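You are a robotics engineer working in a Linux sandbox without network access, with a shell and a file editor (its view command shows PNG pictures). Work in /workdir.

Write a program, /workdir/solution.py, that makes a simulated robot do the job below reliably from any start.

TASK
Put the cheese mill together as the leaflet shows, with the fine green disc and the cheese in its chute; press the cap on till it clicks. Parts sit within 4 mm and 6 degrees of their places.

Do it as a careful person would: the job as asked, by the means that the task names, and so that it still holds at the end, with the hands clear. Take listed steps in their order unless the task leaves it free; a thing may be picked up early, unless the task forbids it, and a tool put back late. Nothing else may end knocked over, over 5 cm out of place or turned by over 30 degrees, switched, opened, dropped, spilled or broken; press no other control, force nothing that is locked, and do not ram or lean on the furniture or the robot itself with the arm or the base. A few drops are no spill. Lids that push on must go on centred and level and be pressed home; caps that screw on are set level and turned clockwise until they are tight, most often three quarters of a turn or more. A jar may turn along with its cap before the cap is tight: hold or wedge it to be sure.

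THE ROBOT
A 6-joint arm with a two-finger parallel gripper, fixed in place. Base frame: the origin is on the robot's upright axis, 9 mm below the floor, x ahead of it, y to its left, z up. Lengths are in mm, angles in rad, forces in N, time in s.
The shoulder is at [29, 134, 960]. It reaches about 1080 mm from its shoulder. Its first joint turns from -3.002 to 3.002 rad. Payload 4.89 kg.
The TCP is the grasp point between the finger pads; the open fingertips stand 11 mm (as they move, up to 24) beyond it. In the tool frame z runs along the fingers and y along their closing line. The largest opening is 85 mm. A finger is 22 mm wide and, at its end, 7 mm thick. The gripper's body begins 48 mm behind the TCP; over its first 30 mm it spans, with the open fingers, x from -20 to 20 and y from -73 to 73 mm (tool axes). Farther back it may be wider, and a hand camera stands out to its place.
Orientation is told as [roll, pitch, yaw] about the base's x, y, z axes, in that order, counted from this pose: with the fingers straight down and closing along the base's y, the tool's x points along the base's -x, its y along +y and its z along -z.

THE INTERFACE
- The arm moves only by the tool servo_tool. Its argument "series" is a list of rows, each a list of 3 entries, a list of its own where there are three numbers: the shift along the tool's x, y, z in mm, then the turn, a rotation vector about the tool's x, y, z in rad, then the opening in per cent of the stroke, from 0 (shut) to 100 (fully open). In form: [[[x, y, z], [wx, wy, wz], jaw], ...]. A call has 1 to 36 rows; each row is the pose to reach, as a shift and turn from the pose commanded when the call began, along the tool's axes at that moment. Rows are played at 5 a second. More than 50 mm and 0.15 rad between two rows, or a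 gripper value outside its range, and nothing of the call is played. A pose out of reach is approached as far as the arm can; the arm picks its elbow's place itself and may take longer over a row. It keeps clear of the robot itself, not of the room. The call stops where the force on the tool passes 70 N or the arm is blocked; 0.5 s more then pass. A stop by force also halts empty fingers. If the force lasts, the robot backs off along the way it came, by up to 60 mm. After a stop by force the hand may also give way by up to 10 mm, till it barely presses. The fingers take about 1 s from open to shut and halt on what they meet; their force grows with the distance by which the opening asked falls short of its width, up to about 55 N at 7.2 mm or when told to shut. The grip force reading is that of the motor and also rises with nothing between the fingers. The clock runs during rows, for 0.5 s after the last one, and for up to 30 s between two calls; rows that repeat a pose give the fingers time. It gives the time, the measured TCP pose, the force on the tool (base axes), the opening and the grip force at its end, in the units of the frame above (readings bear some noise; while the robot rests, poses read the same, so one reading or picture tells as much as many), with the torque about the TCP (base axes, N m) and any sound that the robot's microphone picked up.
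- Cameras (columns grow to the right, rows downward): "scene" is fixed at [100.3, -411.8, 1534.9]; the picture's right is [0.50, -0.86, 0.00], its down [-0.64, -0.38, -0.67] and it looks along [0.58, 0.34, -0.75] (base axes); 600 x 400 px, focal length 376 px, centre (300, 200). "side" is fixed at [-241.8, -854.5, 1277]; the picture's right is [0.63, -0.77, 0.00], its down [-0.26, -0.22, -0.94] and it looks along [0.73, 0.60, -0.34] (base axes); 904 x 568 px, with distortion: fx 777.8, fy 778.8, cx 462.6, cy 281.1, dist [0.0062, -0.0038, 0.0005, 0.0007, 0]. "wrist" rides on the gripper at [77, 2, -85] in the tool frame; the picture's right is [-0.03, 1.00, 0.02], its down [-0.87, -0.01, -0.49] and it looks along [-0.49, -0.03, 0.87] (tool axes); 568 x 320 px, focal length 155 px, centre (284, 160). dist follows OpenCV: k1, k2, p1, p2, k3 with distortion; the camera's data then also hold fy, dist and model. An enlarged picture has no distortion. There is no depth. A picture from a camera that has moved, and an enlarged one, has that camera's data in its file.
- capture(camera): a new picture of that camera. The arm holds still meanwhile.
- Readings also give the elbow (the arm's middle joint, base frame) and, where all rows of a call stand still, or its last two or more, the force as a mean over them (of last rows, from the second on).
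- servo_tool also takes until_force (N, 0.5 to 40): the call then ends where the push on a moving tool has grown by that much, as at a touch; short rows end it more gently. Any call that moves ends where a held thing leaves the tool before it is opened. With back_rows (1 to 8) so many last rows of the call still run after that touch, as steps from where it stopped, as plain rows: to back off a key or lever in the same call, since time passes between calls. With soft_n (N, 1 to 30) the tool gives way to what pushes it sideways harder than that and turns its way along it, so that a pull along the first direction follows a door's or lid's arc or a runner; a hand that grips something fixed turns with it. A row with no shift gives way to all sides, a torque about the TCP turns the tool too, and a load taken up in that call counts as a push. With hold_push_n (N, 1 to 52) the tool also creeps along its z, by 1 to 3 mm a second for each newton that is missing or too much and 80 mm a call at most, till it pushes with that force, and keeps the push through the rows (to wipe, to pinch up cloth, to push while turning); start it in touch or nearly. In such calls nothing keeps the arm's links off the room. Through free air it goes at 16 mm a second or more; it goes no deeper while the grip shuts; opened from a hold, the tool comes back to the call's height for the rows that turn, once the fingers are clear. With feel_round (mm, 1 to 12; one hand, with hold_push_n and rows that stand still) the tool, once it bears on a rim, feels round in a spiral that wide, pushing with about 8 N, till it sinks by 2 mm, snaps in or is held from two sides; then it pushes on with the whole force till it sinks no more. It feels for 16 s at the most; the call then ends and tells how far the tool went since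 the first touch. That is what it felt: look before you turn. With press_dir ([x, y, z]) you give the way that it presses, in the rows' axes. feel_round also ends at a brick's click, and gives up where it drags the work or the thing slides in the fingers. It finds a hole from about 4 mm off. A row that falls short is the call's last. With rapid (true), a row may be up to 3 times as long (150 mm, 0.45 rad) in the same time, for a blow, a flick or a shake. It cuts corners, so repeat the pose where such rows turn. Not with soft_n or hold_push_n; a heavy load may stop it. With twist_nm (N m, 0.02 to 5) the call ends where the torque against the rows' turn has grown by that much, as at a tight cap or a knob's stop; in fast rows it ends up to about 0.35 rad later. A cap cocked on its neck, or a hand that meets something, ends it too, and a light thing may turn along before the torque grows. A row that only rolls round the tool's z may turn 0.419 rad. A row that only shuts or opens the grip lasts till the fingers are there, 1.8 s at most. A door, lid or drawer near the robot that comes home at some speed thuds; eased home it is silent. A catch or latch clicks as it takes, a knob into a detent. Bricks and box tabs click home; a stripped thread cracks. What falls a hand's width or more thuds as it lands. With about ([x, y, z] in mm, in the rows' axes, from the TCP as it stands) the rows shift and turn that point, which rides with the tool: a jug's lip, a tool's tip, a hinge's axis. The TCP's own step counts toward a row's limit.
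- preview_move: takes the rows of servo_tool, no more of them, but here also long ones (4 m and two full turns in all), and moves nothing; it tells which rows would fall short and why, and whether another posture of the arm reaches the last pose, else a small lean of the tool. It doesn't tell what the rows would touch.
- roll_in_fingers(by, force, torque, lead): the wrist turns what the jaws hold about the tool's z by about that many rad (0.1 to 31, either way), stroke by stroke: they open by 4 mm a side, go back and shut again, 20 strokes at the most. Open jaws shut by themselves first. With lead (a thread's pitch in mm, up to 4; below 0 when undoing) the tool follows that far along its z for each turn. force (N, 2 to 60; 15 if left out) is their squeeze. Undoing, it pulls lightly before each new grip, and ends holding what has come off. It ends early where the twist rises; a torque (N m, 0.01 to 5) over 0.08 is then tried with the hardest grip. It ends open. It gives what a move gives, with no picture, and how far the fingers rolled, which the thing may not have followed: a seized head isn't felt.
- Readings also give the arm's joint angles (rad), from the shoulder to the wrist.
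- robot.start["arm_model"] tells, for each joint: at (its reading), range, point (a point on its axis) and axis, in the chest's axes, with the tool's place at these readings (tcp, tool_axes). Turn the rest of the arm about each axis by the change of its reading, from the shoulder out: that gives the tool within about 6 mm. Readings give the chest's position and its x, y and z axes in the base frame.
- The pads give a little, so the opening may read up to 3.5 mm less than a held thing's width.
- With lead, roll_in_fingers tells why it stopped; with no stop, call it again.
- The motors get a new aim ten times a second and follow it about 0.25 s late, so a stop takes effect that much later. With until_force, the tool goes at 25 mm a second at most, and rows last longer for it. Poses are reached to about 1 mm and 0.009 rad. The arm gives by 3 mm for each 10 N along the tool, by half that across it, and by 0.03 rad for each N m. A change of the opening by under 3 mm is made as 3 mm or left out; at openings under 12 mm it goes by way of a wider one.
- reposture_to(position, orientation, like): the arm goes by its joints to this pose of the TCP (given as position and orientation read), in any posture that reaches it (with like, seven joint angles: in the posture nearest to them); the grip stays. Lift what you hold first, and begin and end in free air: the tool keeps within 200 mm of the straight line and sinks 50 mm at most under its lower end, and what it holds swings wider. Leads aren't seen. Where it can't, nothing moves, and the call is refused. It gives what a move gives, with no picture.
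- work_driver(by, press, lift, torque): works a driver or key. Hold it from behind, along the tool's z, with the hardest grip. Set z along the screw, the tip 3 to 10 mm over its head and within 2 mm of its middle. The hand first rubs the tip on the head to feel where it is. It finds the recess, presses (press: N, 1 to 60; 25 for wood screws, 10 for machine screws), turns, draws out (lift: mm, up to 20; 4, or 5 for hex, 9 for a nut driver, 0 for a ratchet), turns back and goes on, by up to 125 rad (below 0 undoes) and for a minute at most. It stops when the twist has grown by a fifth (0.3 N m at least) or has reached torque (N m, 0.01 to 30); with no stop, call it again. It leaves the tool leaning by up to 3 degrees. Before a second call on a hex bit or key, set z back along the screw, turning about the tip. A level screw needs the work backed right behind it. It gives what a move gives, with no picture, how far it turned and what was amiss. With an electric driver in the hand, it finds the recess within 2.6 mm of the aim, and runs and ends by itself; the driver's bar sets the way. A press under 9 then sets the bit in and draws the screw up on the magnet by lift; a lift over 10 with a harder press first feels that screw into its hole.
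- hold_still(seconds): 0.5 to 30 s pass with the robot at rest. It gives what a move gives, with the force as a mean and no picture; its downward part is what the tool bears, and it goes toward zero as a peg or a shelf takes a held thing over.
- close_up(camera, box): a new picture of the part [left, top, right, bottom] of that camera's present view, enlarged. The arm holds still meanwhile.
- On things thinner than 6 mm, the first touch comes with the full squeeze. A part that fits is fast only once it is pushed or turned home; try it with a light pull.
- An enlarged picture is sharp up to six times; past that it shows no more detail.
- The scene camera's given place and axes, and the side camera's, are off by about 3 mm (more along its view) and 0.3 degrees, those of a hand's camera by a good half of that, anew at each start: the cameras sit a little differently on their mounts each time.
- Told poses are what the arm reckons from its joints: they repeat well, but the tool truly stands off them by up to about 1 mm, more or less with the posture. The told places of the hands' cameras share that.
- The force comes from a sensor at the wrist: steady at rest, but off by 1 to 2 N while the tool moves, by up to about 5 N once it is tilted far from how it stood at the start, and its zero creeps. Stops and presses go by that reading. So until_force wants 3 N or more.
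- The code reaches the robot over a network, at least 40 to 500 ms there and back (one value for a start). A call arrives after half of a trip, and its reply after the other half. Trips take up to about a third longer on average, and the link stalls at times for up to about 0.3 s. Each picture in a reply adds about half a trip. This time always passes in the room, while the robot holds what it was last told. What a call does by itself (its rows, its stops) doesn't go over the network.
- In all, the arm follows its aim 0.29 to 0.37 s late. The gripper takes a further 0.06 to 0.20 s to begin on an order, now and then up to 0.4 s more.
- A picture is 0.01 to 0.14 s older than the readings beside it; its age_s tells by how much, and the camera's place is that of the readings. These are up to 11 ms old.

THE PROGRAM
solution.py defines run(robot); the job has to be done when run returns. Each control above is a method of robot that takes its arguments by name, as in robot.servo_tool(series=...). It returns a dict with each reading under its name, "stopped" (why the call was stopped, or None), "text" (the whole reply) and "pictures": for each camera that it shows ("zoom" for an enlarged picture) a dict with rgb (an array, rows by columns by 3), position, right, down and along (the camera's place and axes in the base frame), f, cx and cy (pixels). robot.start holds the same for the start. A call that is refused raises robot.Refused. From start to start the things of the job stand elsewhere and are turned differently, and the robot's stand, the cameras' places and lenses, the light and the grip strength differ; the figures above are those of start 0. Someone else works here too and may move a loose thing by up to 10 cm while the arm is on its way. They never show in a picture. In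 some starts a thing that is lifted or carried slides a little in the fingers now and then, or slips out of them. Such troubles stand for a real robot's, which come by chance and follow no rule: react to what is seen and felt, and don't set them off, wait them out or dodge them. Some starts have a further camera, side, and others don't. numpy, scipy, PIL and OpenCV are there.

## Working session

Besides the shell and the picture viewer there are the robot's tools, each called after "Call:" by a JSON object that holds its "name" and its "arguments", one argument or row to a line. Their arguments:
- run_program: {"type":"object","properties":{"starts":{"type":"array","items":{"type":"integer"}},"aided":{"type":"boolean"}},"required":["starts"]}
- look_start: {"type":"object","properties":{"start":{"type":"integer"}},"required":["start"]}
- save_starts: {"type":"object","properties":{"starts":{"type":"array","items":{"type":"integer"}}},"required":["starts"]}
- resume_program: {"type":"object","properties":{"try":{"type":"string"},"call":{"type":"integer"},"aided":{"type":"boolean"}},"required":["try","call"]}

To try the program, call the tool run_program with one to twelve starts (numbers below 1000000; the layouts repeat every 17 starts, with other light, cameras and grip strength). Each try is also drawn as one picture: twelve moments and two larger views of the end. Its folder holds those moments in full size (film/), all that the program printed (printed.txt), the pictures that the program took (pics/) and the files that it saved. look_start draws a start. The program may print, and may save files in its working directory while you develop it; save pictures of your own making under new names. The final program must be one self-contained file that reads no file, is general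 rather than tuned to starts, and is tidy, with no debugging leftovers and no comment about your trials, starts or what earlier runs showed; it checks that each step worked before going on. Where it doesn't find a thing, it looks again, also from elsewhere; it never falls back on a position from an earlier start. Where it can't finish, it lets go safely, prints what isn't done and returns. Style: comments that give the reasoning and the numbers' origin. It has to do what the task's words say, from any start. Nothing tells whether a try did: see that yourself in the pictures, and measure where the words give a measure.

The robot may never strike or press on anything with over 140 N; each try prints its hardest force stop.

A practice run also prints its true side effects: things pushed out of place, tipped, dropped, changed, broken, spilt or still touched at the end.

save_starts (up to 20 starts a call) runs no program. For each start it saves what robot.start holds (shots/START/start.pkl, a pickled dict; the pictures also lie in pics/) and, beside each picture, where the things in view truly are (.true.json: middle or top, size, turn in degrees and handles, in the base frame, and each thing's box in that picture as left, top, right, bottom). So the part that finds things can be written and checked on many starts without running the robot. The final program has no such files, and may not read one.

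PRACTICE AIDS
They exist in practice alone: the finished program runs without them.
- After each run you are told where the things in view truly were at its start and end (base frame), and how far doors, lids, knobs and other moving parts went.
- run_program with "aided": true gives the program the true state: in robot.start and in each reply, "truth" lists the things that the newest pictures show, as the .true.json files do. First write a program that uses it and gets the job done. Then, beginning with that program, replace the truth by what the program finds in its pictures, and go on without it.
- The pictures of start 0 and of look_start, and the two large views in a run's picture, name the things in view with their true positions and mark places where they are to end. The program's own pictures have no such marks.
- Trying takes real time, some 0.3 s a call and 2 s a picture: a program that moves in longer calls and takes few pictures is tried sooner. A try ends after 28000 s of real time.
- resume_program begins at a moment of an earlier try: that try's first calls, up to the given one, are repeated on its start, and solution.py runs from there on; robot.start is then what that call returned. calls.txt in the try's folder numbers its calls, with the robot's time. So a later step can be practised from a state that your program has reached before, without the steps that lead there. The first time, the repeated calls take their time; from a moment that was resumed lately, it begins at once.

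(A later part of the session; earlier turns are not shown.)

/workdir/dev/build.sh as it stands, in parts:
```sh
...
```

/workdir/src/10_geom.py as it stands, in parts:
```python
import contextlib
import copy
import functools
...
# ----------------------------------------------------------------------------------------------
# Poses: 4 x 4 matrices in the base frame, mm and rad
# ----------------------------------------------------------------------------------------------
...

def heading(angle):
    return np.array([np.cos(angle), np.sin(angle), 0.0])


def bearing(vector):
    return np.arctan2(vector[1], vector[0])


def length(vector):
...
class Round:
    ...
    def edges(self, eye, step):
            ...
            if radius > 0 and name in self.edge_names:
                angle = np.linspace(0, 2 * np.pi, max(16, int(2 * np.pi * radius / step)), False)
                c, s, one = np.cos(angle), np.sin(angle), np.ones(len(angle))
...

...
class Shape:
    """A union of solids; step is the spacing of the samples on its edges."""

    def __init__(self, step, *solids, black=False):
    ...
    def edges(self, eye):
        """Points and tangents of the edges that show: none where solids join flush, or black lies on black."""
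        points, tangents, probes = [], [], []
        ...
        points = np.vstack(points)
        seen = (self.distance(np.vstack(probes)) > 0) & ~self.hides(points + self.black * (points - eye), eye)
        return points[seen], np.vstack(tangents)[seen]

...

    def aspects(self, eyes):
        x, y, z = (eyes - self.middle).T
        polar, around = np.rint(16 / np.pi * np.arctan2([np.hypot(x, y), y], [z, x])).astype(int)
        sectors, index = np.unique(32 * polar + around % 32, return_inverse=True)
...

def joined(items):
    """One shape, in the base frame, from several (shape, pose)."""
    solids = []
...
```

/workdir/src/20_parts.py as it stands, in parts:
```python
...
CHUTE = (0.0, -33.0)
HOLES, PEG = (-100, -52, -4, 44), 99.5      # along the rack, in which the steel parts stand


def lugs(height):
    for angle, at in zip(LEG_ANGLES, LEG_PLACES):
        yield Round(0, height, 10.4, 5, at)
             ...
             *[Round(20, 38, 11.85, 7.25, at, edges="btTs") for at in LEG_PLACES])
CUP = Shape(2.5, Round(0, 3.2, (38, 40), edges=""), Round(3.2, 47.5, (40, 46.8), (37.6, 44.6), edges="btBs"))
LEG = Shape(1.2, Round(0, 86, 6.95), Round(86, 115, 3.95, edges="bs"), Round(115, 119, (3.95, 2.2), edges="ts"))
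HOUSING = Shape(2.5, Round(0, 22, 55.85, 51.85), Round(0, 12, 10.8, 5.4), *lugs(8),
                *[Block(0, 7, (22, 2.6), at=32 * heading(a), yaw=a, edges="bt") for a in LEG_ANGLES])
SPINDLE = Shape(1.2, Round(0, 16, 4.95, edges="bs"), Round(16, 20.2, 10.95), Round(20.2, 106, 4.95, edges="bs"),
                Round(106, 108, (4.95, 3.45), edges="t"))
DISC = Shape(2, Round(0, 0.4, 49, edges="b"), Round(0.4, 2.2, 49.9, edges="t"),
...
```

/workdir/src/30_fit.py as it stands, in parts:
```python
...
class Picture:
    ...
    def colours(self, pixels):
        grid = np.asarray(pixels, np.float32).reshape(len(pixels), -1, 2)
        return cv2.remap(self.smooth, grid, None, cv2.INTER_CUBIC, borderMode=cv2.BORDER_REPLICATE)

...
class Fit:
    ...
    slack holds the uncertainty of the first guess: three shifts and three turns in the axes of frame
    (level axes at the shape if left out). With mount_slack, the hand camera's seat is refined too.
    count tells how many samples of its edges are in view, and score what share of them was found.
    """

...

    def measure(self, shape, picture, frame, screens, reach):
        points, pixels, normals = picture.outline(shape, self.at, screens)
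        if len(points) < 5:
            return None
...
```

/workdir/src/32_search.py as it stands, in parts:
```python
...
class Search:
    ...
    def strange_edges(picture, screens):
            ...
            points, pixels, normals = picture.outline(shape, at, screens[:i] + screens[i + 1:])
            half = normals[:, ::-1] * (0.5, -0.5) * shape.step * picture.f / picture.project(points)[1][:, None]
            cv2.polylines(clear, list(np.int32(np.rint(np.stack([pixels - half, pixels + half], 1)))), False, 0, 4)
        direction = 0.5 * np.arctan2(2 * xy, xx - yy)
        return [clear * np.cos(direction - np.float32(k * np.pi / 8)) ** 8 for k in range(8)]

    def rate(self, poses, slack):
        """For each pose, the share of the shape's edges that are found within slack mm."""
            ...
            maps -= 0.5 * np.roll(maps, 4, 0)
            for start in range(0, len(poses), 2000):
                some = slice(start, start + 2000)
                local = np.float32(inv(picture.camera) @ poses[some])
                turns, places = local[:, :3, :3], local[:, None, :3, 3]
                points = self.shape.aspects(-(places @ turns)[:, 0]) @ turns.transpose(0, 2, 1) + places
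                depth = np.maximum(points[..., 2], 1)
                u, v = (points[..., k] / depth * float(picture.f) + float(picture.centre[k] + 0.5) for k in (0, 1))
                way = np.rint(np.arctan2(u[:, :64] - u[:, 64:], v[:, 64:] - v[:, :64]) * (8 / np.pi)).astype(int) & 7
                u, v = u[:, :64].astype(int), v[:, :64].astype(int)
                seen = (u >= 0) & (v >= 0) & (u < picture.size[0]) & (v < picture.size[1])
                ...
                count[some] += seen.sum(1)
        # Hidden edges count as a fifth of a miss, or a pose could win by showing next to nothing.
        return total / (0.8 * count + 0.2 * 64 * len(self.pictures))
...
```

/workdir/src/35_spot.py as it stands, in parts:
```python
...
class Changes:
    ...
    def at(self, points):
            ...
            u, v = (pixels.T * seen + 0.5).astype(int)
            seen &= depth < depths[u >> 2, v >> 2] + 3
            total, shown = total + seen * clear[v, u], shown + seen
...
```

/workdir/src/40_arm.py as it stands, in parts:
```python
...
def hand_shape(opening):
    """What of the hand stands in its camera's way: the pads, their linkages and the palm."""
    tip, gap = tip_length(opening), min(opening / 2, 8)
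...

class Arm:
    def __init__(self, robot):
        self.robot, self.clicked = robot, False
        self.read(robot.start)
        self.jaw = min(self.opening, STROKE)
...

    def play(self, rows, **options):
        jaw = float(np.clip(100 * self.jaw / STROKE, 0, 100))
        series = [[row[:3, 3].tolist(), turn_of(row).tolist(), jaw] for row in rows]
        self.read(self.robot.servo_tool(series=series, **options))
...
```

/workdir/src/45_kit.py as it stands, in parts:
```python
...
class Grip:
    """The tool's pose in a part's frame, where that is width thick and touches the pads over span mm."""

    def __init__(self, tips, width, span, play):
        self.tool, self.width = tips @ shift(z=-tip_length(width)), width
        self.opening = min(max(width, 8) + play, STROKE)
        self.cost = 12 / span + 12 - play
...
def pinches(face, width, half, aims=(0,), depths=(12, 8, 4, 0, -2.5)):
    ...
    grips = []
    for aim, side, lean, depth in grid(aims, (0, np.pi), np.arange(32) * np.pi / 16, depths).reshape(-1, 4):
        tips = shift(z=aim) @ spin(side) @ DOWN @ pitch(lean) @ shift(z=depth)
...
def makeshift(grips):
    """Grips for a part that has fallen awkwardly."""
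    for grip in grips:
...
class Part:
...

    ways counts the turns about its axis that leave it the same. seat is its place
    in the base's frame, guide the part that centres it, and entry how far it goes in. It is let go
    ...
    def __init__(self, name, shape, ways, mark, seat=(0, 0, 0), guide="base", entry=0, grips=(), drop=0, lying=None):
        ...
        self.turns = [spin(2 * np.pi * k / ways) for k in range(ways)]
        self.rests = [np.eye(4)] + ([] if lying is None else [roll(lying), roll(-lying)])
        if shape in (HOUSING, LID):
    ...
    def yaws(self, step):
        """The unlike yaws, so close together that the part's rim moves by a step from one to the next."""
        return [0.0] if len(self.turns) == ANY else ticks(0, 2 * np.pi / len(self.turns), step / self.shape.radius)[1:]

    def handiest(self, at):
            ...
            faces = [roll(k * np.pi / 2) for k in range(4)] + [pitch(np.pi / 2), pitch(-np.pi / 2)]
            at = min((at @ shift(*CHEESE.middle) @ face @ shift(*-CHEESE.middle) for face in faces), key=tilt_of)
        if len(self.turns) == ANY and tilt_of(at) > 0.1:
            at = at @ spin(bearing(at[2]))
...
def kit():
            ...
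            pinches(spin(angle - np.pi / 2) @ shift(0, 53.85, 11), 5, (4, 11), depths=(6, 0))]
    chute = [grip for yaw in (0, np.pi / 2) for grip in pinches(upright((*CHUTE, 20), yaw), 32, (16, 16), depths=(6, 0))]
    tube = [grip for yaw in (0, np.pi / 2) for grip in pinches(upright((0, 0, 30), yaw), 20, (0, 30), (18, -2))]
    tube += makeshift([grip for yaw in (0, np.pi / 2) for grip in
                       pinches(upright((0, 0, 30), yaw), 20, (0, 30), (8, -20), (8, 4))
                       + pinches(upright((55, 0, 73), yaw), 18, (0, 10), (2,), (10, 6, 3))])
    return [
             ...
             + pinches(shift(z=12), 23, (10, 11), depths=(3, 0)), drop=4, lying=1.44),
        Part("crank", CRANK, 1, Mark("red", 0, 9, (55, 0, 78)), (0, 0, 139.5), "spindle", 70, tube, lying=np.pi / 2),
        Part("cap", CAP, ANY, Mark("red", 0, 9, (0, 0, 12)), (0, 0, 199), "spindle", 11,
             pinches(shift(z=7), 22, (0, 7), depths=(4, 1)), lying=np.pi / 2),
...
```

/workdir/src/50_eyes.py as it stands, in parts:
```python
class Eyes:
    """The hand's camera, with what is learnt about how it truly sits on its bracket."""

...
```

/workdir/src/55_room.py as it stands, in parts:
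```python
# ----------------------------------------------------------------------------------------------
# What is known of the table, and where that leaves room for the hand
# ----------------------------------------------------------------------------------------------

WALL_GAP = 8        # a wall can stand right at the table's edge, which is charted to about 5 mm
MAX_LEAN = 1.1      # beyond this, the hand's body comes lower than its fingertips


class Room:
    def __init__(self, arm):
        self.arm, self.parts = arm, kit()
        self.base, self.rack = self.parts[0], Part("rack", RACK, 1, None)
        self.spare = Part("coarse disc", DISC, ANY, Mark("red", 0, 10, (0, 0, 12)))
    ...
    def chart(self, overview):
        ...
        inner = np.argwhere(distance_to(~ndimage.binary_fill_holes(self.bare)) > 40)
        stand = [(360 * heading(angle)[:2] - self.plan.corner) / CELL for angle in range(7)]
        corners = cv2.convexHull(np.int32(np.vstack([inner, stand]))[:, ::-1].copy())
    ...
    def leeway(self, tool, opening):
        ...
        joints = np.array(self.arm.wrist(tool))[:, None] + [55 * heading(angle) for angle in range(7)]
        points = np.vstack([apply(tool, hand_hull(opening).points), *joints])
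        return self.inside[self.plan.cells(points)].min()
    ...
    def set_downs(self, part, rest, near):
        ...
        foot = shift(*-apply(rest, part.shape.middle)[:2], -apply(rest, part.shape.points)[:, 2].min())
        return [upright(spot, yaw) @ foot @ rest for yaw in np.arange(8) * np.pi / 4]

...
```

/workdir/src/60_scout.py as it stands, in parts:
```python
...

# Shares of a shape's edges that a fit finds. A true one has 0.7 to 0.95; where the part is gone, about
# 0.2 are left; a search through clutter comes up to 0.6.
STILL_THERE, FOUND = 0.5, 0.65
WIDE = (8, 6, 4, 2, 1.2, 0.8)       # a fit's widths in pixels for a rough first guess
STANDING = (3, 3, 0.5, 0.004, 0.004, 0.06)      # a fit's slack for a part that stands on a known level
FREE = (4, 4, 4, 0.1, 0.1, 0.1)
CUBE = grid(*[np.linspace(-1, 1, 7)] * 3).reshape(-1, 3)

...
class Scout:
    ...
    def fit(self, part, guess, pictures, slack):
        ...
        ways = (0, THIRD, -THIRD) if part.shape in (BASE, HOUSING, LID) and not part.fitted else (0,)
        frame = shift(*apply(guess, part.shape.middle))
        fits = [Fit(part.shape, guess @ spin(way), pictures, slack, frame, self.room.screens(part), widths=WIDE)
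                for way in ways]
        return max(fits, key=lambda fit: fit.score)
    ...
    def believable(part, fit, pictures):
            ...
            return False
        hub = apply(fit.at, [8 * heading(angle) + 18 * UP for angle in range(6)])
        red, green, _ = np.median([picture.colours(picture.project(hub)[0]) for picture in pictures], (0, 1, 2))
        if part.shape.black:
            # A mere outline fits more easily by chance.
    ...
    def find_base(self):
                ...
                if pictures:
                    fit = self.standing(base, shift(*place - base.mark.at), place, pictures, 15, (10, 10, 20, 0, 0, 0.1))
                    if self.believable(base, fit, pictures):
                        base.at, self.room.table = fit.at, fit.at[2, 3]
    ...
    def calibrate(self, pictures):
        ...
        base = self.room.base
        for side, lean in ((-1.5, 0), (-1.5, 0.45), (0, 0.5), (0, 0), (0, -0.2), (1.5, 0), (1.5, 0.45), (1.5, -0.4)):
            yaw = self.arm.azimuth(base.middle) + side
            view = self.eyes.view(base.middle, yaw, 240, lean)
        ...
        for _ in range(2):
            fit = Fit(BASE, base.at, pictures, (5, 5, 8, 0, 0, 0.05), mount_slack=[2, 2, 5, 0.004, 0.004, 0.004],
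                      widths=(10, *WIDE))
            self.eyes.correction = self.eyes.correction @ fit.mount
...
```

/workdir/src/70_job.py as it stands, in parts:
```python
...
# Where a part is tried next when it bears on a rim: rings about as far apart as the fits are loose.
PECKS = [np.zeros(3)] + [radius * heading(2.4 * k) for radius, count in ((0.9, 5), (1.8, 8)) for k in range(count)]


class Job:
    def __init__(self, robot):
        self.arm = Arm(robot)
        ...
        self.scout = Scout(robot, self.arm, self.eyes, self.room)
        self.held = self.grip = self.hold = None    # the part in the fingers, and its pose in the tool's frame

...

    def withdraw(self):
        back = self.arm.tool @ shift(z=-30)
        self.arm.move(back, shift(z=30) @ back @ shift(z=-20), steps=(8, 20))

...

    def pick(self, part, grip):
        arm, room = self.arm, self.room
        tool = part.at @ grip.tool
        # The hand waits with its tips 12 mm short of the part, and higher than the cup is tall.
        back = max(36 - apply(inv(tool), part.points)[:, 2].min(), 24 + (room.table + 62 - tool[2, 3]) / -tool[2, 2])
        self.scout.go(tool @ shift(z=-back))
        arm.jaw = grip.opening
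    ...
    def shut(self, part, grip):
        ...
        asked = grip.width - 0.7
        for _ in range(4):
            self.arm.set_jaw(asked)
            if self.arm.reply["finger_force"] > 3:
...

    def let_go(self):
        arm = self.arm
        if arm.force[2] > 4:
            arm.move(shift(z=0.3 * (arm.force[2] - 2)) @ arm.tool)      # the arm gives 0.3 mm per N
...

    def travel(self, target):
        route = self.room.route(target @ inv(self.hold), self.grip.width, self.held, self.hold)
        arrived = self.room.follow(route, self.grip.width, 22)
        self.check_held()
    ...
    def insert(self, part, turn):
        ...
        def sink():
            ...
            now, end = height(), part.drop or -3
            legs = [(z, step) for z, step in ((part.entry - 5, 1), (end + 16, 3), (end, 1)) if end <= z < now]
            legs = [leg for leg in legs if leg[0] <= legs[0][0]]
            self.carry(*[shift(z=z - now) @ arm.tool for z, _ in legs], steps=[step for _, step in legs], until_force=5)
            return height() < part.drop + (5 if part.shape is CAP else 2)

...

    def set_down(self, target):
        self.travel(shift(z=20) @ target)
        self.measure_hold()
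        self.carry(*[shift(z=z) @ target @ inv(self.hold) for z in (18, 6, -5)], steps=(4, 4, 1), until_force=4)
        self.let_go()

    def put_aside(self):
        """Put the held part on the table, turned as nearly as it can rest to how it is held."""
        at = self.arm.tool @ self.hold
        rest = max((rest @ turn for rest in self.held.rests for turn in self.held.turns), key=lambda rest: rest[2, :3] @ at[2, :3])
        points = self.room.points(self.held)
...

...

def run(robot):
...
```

View /tmp/m.png

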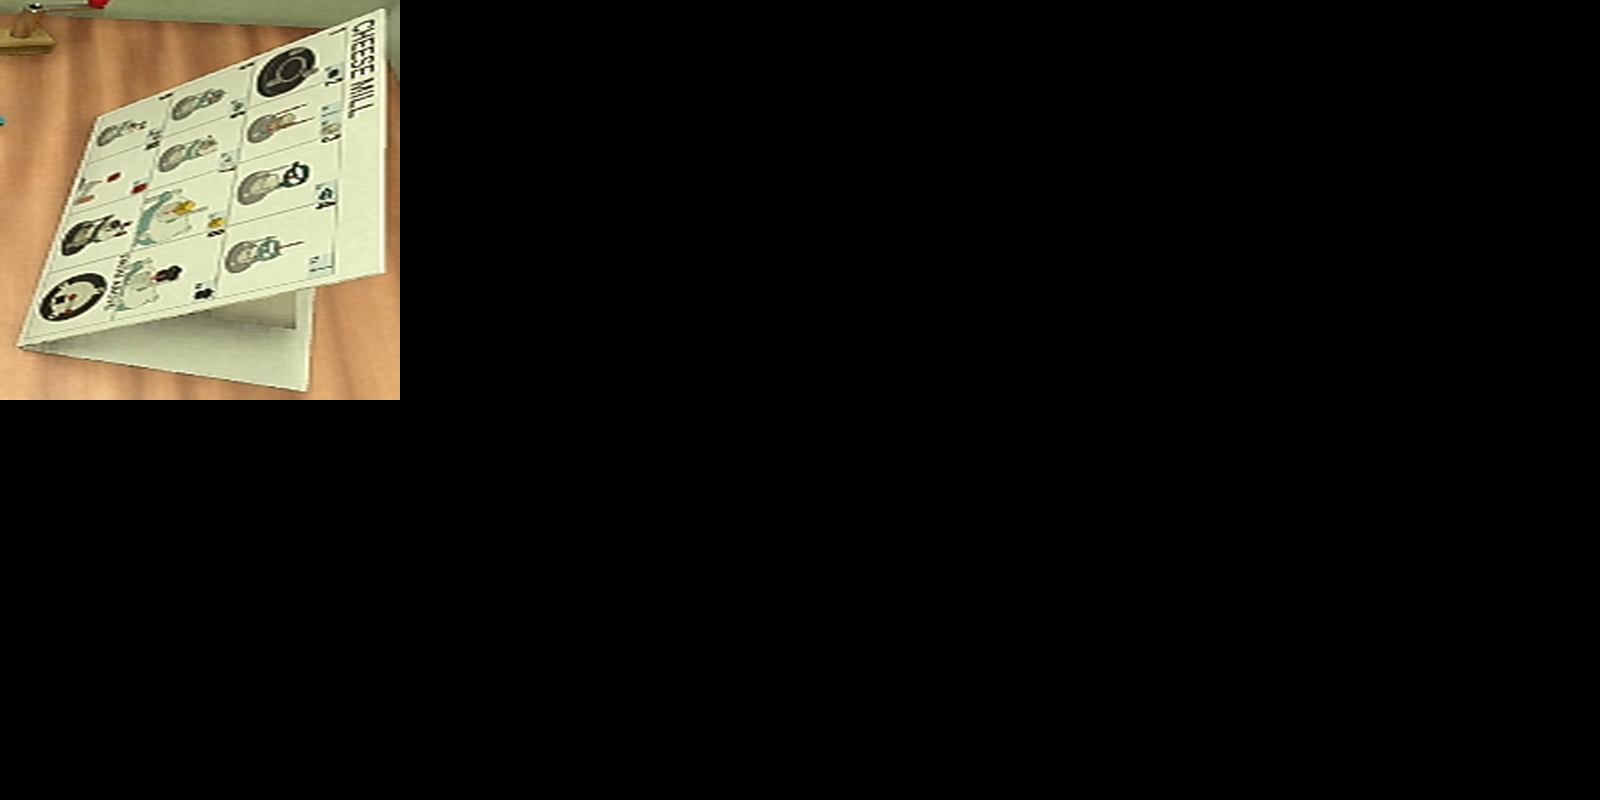

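```bash
cd /workdir && rm -rf /tmp/src_020 && cp -r src /tmp/src_020 && cat > /tmp/e3.py <<'EOF'
exec(open('/workdir/dev/ed.py').read())
sub('src/10_geom.py',
'''import contextlib
''','''"""Put the cheese mill together as its leaflet shows.

The order is: three legs and the cup onto the base, then housing, spindle, green disc, lid, cheese,
pusher, crank and cap, which is pressed till it clicks.

Every pose comes from fitting a part's known shape to the edges in the hand camera's pictures. First
the base is found, which also gives the table's height and the camera's true seat, and then the loose
parts. For each part the table is checked for changes, a grip is chosen that has room at both ends, and
the part is taken. Over the mill, part and mill are measured from the same pose, so that the arm's
own error drops out. The part is lowered by feel, let go, and looked at on its seat. A part that has
been moved, has slipped or sits badly is searched for and taken again.

Lengths are in mm, angles in rad and forces in N.
"""

import contextlib
''',
'# Poses: 4 x 4 matrices in the base frame, mm and rad','# Poses: 4 x 4 matrices in the base frame',
'''def heading(angle):
    return np.array([np.cos(angle), np.sin(angle), 0.0])
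''','''def heading(angle):
    return np.array([np.cos(angle), np.sin(angle), 0.0])


def angles(count):
    """So many angles, evenly round a circle."""
    return np.linspace(0, 2 * np.pi, count, endpoint=False)
''',
'angle = np.linspace(0, 2 * np.pi, max(16, int(2 * np.pi * radius / step)), False)',
'angle = angles(max(16, int(2 * np.pi * radius / step)))',
'''    """A union of solids; step is the spacing of the samples on its edges."""
''','''    """A union of solids.

    step is the spacing of the samples on its edges, and core the point within it that is nearest to its
    middle. Of a black shape only the outline shows.
    """
''',
'''        """Points and tangents of the edges that show: none where solids join flush, or black lies on black."""''',
'''        """Points and tangents of the edges that show from an eye; there are none where solids join flush."""''',
'''        seen = (self.distance(np.vstack(probes)) > 0) & ~self.hides(points + self.black * (points - eye), eye)
''','''        # An edge is on the outline if the line of sight stays free beyond it, too.
        ends = 2 * points - eye if self.black else points
        seen = (self.distance(np.vstack(probes)) > 0) & ~self.hides(ends, eye)
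''',
'''    def aspects(self, eyes):
''','''    def aspects(self, eyes):
        """The aspect from each of many eyes."""
''',
'''    """One shape, in the base frame, from several (shape, pose)."""''','''    """One shape made of several (shape, pose)."""''')
sub('src/20_parts.py',
'''HOLES, PEG = (-100, -52, -4, 44), 99.5      # along the rack, in which the steel parts stand


def lugs(height):
''','''HOLES, PEG = (-100, -52, -4, 44), 99.5      # along the rack that holds legs, spindle and crank


def lugs(height):
    """The three eyes by which the housing and the lid sit on the legs."""
''',
'''CUP = Shape(2.5, Round(0, 3.2, (38, 40), edges=""), Round(3.2, 47.5, (40, 46.8), (37.6, 44.6), edges="btBs"))''',
'''CUP = Shape(2.5, Round(0, 3.2, (38, 40), edges=""),
            Round(3.2, 47.5, (40, 46.8), (37.6, 44.6), edges="btBs"))''',
'''Round(86, 115, 3.95, edges="bs"), Round(115''','''Round(86, 115, 3.95, edges="bs"),
            Round(115''',
'''Round(16, 20.2, 10.95), Round(20.2, 106, 4.95, edges="bs"),
                Round(106''','''Round(16, 20.2, 10.95),
                Round(20.2, 106, 4.95, edges="bs"), Round(106''')
sub('src/30_fit.py',
'''        grid = np.asarray(pixels, np.float32).reshape(len(pixels), -1, 2)
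        return cv2.remap(self.smooth, grid, None''','''        where = np.asarray(pixels, np.float32).reshape(len(pixels), -1, 2)
        return cv2.remap(self.smooth, where, None''',
'''    (level axes at the shape if left out). With mount_slack, the hand camera's seat is refined too.
''','''    (level axes at the shape if left out). With mount_slack, the hand camera's seat is refined too.
    widths tell, round by round, about how many pixels an edge may lie from where it is expected.
''',
'''    def measure(self, shape, picture, frame, screens, reach):
''','''    def measure(self, shape, picture, frame, screens, reach):
        """For each sample in view, how it moves with the shape and the camera, and the edges near it."""
''')
sub('src/32_search.py',
'''            half = normals[:, ::-1] * (0.5, -0.5) * shape.step * picture.f / picture.project(points)[1][:, None]
            cv2.polylines(clear, list(np.int32(np.rint(np.stack([pixels - half, pixels + half], 1)))), False, 0, 4)
''','''            spacing = shape.step * picture.f / picture.project(points)[1][:, None]
            half = normals[:, ::-1] * (0.5, -0.5) * spacing
            strokes = np.int32(np.rint(np.stack([pixels - half, pixels + half], 1)))
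            cv2.polylines(clear, list(strokes), False, 0, 4)
''')
span('src/32_search.py','            for start in range(0, len(poses), 2000):','        # Hidden edges count','''            for start in range(0, len(poses), 2000):
                some = slice(start, start + 2000)
                way, u, v, depth = self.samples(picture, poses[some])
                seen = (u >= 0) & (v >= 0) & (u < picture.size[0]) & (v < picture.size[1])
                u, v = u * seen, v * seen
                seen &= depth < depths[u // 4, v // 4] + 3 + slack
                total[some] += (maps[way, v, u] * seen).sum(1)
                count[some] += seen.sum(1)
''')
sub('src/32_search.py',
'''    def rate(self, poses, slack):''','''    def samples(self, picture, poses):
        """For each pose's 64 edge points: the nearest of the 8 directions, column, row and depth."""
        local = np.float32(inv(picture.camera) @ poses)
        turns, places = local[:, :3, :3], local[:, None, :3, 3]
        points = self.shape.aspects(-(places @ turns)[:, 0]) @ turns.transpose(0, 2, 1) + places
        depth = np.maximum(points[..., 2], 1)
        u, v = (points[..., k] / depth * float(picture.f) + float(picture.centre[k] + 0.5) for k in (0, 1))
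        way = np.rint(np.arctan2(u[:, :64] - u[:, 64:], v[:, 64:] - v[:, :64]) * (8 / np.pi))
        return way.astype(int) & 7, u[:, :64].astype(int), v[:, :64].astype(int), depth[:, :64]

    def rate(self, poses, slack):''')
sub('src/35_spot.py','depths[u >> 2, v >> 2]','depths[u // 4, v // 4]')
sub('src/40_arm.py',
'''class Arm:
''','''class Arm:
    """Moves the tool, keeps the latest readings, and tells from the arm's model what it can reach."""

''',
'''    def play(self, rows, **options):
''','''    def play(self, rows, **options):
        """Send poses, counted from the tool's own, with the opening that is set."""
''',
'''    """What of the hand stands in its camera's way: the pads, their linkages and the palm."""''',
'''    """What of the hand stands in its camera's way: the palm, the pads and their linkages."""''')
sub('src/45_kit.py',
'''    """The tool's pose in a part's frame, where that is width thick and touches the pads over span mm."""
''','''    """The tool's pose in a part's frame, where that is width thick and touches the pads over span mm.

    The fingers come up to it opened by play more. A short span and little play make it cost more.
    """
''',
'grid(aims, (0, np.pi), np.arange(32) * np.pi / 16, depths)','grid(aims, (0, np.pi), angles(32), depths)',
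'''    """Grips for a part that has fallen awkwardly."""''','''    """Mark grips as a last resort, for a part that lies awkwardly or is hard to reach."""''')
span('src/45_kit.py','    ways counts the turns','        self.rests = [np.eye(4)]','''    ways counts the turns about its axis that leave it the same. seat is its place in the base's frame,
    guide the part that centres it, and entry how far it goes in. It is let go drop mm over its seat.
    lying is its tilt when it rests on its side. at is its pose, or None while that is not known.
    """

    def __init__(self, name, shape, ways, mark, seat=(0, 0, 0), guide="base", entry=0, grips=(),
                 drop=0, lying=None):
        self.name, self.shape, self.mark, self.grips = name, shape, mark, grips
        self.seat, self.guide, self.entry, self.drop = shift(*seat), guide, entry, drop
        self.turns = [spin(angle) for angle in angles(ways)]
''')
sub('src/45_kit.py',
'''        return [0.0] if len(self.turns) == ANY else ticks(0, 2 * np.pi / len(self.turns), step / self.shape.radius)[1:]
''','''        if len(self.turns) == ANY:
            return [0.0]
        return ticks(0, 2 * np.pi / len(self.turns), step / self.shape.radius)[1:]
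''',
'''            at = min((at @ shift(*CHEESE.middle) @ face @ shift(*-CHEESE.middle) for face in faces), key=tilt_of)
''','''            middle = shift(*CHEESE.middle)
            at = min((at @ middle @ face @ inv(middle) for face in faces), key=tilt_of)
''',
'''    chute = [grip for yaw in (0, np.pi / 2) for grip in pinches(upright((*CHUTE, 20), yaw), 32, (16, 16), depths=(6, 0))]
    tube = [grip for yaw in (0, np.pi / 2) for grip in pinches(upright((0, 0, 30), yaw), 20, (0, 30), (18, -2))]
''','''    chute = [grip for yaw in (0, np.pi / 2) for grip in
             pinches(upright((*CHUTE, 20), yaw), 32, (16, 16), depths=(6, 0))]
    tube = [grip for yaw in (0, np.pi / 2) for grip in
            pinches(upright((0, 0, 30), yaw), 20, (0, 30), (18, -2))]
''',
'''"spindle", 70, tube, lying=np.pi / 2),''','''"spindle", 70, tube,
             lying=np.pi / 2),''')
sub('src/50_eyes.py','''class Eyes:
''','''# ----------------------------------------------------------------------------------------------
# The hand's camera
# ----------------------------------------------------------------------------------------------

class Eyes:
''',
'''    """The hand's camera, with what is learnt about how it truly sits on its bracket."""''',
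'''    """Takes enlarged pictures; correction is how the camera truly sits, counted from its told place."""''')
sub('src/55_room.py',
'''class Room:
''','''class Room:
    """The things' poses and a chart of the table, with the choices of grips and routes that follow."""

''',
'for angle in range(7)]','for angle in angles(8)]',
'for yaw in np.arange(8) * np.pi / 4]','for yaw in angles(8)]',
'''WALL_GAP = 8        # a wall can stand right at the table's edge, which is charted to about 5 mm''',
'''WALL_GAP = 8        # a wall may stand right at the table's edge, which is charted to about two cells''',
'''        points = np.vstack([apply(tool, hand_hull(opening).points), *joints])''',
'''        points = np.vstack([apply(tool, hand_hull(opening).points), *joints])''')
sub('src/60_scout.py',
'''# Shares of a shape's edges that a fit finds. A true one has 0.7 to 0.95; where the part is gone, about
# 0.2 are left; a search through clutter comes up to 0.6.
''','''# The shares of a shape's edges that a fit has to find. Shade and like colours hide up to a third of
# the true ones. A search tries many poses and so meets more chance edges than a check of one pose does.
''',
'''FREE = (4, 4, 4, 0.1, 0.1, 0.1)
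''','''FREE = (4, 4, 4, 0.1, 0.1, 0.1)                 # and for one that may lie anyhow
''',
'''        frame = shift(*apply(guess, part.shape.middle))
        fits = [Fit(part.shape, guess @ spin(way), pictures, slack, frame, self.room.screens(part), widths=WIDE)
''','''        frame, screens = shift(*apply(guess, part.shape.middle)), self.room.screens(part)
        fits = [Fit(part.shape, guess @ spin(way), pictures, slack, frame, screens, widths=WIDE)
''',
'''        hub = apply(fit.at, [8 * heading(angle) + 18 * UP for angle in range(6)])
        red, green, _ = np.median([picture.colours(picture.project(hub)[0]) for picture in pictures], (0, 1, 2))
''','''        # These points lie on a disc's hub, and well within the pusher's outline.
        hub = apply(fit.at, [8 * heading(angle) + 18 * UP for angle in angles(6)])
        colours = [picture.colours(picture.project(hub)[0]) for picture in pictures]
        red, green, _ = np.median(colours, (0, 1, 2))
''',
'''                    fit = self.standing(base, shift(*place - base.mark.at), place, pictures, 15, (10, 10, 20, 0, 0, 0.1))
''','''                    guess = shift(*place - base.mark.at)
                    fit = self.standing(base, guess, place, pictures, 15, (10, 10, 20, 0, 0, 0.1))
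''',
'''(0, 0), (0, -0.2), (1.5, 0),''','''(0, 0), (0, -0.2),
                           (1.5, 0),''',
'''(5, 5, 8, 0, 0, 0.05), mount_slack=[2, 2, 5, 0.004, 0.004, 0.004],
                      widths=(10, *WIDE))''','''(5, 5, 8, 0, 0, 0.05),
                      mount_slack=[2, 2, 5, 0.004, 0.004, 0.004], widths=(10, *WIDE))''')
sub('src/70_job.py',
'''PECKS = [np.zeros(3)] + [radius * heading(2.4 * k) for radius, count in ((0.9, 5), (1.8, 8)) for k in range(count)]


class Job:
''','''PECKS = [radius * heading(2.4 * k) for radius, count in ((0, 1), (0.9, 5), (1.8, 8)) for k in range(count)]


class Job:
    """Takes the parts to their seats; hold is the held part's pose in the tool's frame."""

''',
'''    # the part in the fingers, and its pose in the tool's frame''','',
'''    def withdraw(self):
''','''    def withdraw(self):
        """Draw the fingers off a part along their own line, then rise."""
''',
'''    def pick(self, part, grip):
''','''    def pick(self, part, grip):
        """Come up to a part by sight and by feel, grip it and lift it."""
''',
'''.min(), 24 + (room.table''','''.min(),
                   24 + (room.table''',
'''    def let_go(self):
''','''    def let_go(self):
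        """Take the load off the held part, so that it doesn't jump, then open and withdraw."""
''',
'''    def travel(self, target):
''','''    def travel(self, target):
        """Carry the held part to a pose, over whatever is in the way."""
''',
'''            self.carry(*[shift(z=z - now) @ arm.tool for z, _ in legs], steps=[step for _, step in legs], until_force=5)
''','''            self.carry(*[shift(z=z - now) @ arm.tool for z, _ in stages],
                       steps=[step for _, step in stages], until_force=5)
''',
'''            legs = [(z, step) for z, step in ((part.entry - 5, 1), (end + 16, 3), (end, 1)) if end <= z < now]
            legs = [leg for leg in legs if leg[0] <= legs[0][0]]
''','''            stages = ((part.entry - 5, 1), (end + 16, 3), (end, 1))
            stages = [(z, step) for z, step in stages if end <= z < now]
            stages = [(z, step) for z, step in stages if z <= stages[0][0]]
''',
'''        for _ in range(4):
            if length((arm.tool @ self.hold''','''        # If the part has slid or the mill has moved, the hand shifts and then measures again.
        for _ in range(4):
            if length((arm.tool @ self.hold''',
'''    def set_down(self, target):
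''','''    def set_down(self, target):
        """Lower the held part to a pose on the table till it touches, and let it go."""
''',
'''        self.carry(*[shift(z=z) @ target @ inv(self.hold) for z in (18, 6, -5)], steps=(4, 4, 1), until_force=4)
''','''        tool = target @ inv(self.hold)
        self.carry(*[shift(z=z) @ tool for z in (18, 6, -5)], steps=(4, 4, 1), until_force=4)
''',
'''        tool = min((upright(top, yaw) @ DOWN for yaw in np.arange(12) * np.pi / 6), key=lambda t: room.cost(t, 0, points))
''','''        tool = min((upright(top, yaw) @ DOWN for yaw in angles(12)), key=lambda at: room.cost(at, 0, points))
''')
span('src/70_job.py','''        at = self.arm.tool @ self.hold
        rest = max(''','    def press_cap','''        room, part, at = self.room, self.held, self.arm.tool @ self.hold
        rests = [rest @ turn for rest in part.rests for turn in part.turns]
        nearest, points = max(rests, key=lambda rest: rest[2, :3] @ at[2, :3]), room.points(part)

        def effort(target):
            cost = room.cost(target @ inv(self.hold), self.grip.opening, points)
            return min(cost, 99) + length(turn_of(inv(at) @ target))

        self.set_down(min(room.set_downs(part, nearest, at[:3, 3]), key=effort))

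''')
span('src/70_job.py','def run(robot):',None,'''def run(robot):
    job = Job(robot)
    try:
        job.assemble()
        print("The cheese mill is put together, and its cap has clicked.")
    except Exception as reason:     # whatever has ended the job, the hand still has to let go safely
        unfitted = ", ".join(part.name for part in job.room.parts[1:] if not part.fitted) or "none"
        print(f"Not finished: {reason!r}. Parts not fitted: {unfitted}. The cap is not pressed home.")
    with contextlib.suppress(robot.Refused):
        job.stand_clear()
''')
EOF
python3 /tmp/e3.py && dev/build.sh && awk 'length>110' solution.py; wc solution.py; python3 - <<'EOF'
import ast,re,collections
src=open('/workdir/solution.py').read(); t=ast.parse(src)
names=collections.Counter(re.findall(r'[A-Za-z_]\w*',src))
for n in ast.walk(t):
    if isinstance(n,(ast.FunctionDef,ast.ClassDef)) and names[n.name]<2: print('unused def',n.name)
    if isinstance(n,ast.FunctionDef):
        st={x.id for x in ast.walk(n) if isinstance(x,ast.Name) and isinstance(x.ctx,ast.Store)}|{a.arg for a in n.args.args}
        ld={x.id for x in ast.walk(n) if isinstance(x,ast.Name) and isinstance(x.ctx,ast.Load)}
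        if st-ld-{'_','self'}: print('unused in',n.name,st-ld-{'_','self'})
st={x.attr for x in ast.walk(t) if isinstance(x,ast.Attribute) and isinstance(x.ctx,ast.Store)}; ld={x.attr for x in ast.walk(t) if isinstance(x,ast.Attribute) and isinstance(x.ctx,ast.Load)}
print('attrs',st-ld)
EOF
```

```text
 1904 12345 98631 solution.py
unused def run
unused in edges {'eye'}
attrs set()
```

```bash
cd /workdir && sed -i 's/Parts not fitted: {unfitted}. The cap is not pressed home./Not fitted: {unfitted}. The cap is not known to be pressed home./' src/70_job.py && dev/build.sh && awk 'length>110' solution.py; cat > /tmp/t.py <<'EOF'
exec(open('/workdir/dev/tools.py').read())
seen={}
for f in sorted(glob.glob('/workdir/runs/*/survey.pkl')):
    d=os.path.dirname(f); s=int(d.split('start')[1])
    try:
        c=pickle.load(open(f,'rb'))
        if all(a is not None for a in c['ats']) and 'ov' in c: seen.setdefault(s%17,[]).append((d,s))
    except Exception as e: pass
for L in sorted(seen):
  for d,s in seen[L][-2:]:
    j=offline_job(d,s); r=j.room; r.note_clutter(); out=[]
    for p in r.parts[1:]:
        try: g,a,b,seat=j.plan(p)
        except GiveUp as e: out.append(p.name+':NONE'); p.at=r.seat(p); p.fitted=True; continue
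        t=a@g.tool; c=r.cost(t,g.opening,r.obstacles(p,a))+g.cost
        if c>4 or not seat: out.append('%s:%s c%.0f lean%.0f lee%.0f w%d'%(p.name,'' if seat else 'TABLE',c,np.degrees(tilt_of(t@DOWN)),r.leeway(t,g.opening),g.width))
        p.at=r.seat(p); p.fitted=True
    print(L,d[14:],*out,flush=True)
EOF
timeout 560 python3 /tmp/t.py
```

```text
0 016_start17
0 018_start34
1 010_start1 crank: c16 lean46 lee40 w18
1 018_start18 crank: c16 lean46 lee40 w18
2 016_start19 crank: c16 lean46 lee34 w18
2 018_start36 crank: c16 lean46 lee30 w18
3 011_start3
4 013_start4
4 018_start21
5 012_start5 crank: c10 lean12 lee24 w18
5 016_start22 pusher: c5 lean11 lee40 w30 crank: c10 lean12 lee27 w18
6 010_start6
6 019_start23
7 018_start24
7 018_start41
8 019_start25
8 020_start25
9 016_start26 crank: c16 lean46 lee31 w18
9 018_start43 crank: c16 lean46 lee35 w18
10 019_start27
10 020_start27
11 019_start28
11 020_start28
12 013_start12
13 013_start13
13 016_start30 pusher: c5 lean11 lee40 w30
14 012_start14
14 019_start31
15 019_start32
15 020_start32
16 013_start16
16 018_start33
```

```bash
cd /workdir && dev/build.sh && cp solution.py /tmp/sol_021.py && grep -c -E "truth|pickle|open\(" solution.py; df -h /workdir | tail -1
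```

```text
0
/dev/vda        252G  6.7G   75G   9% /
```

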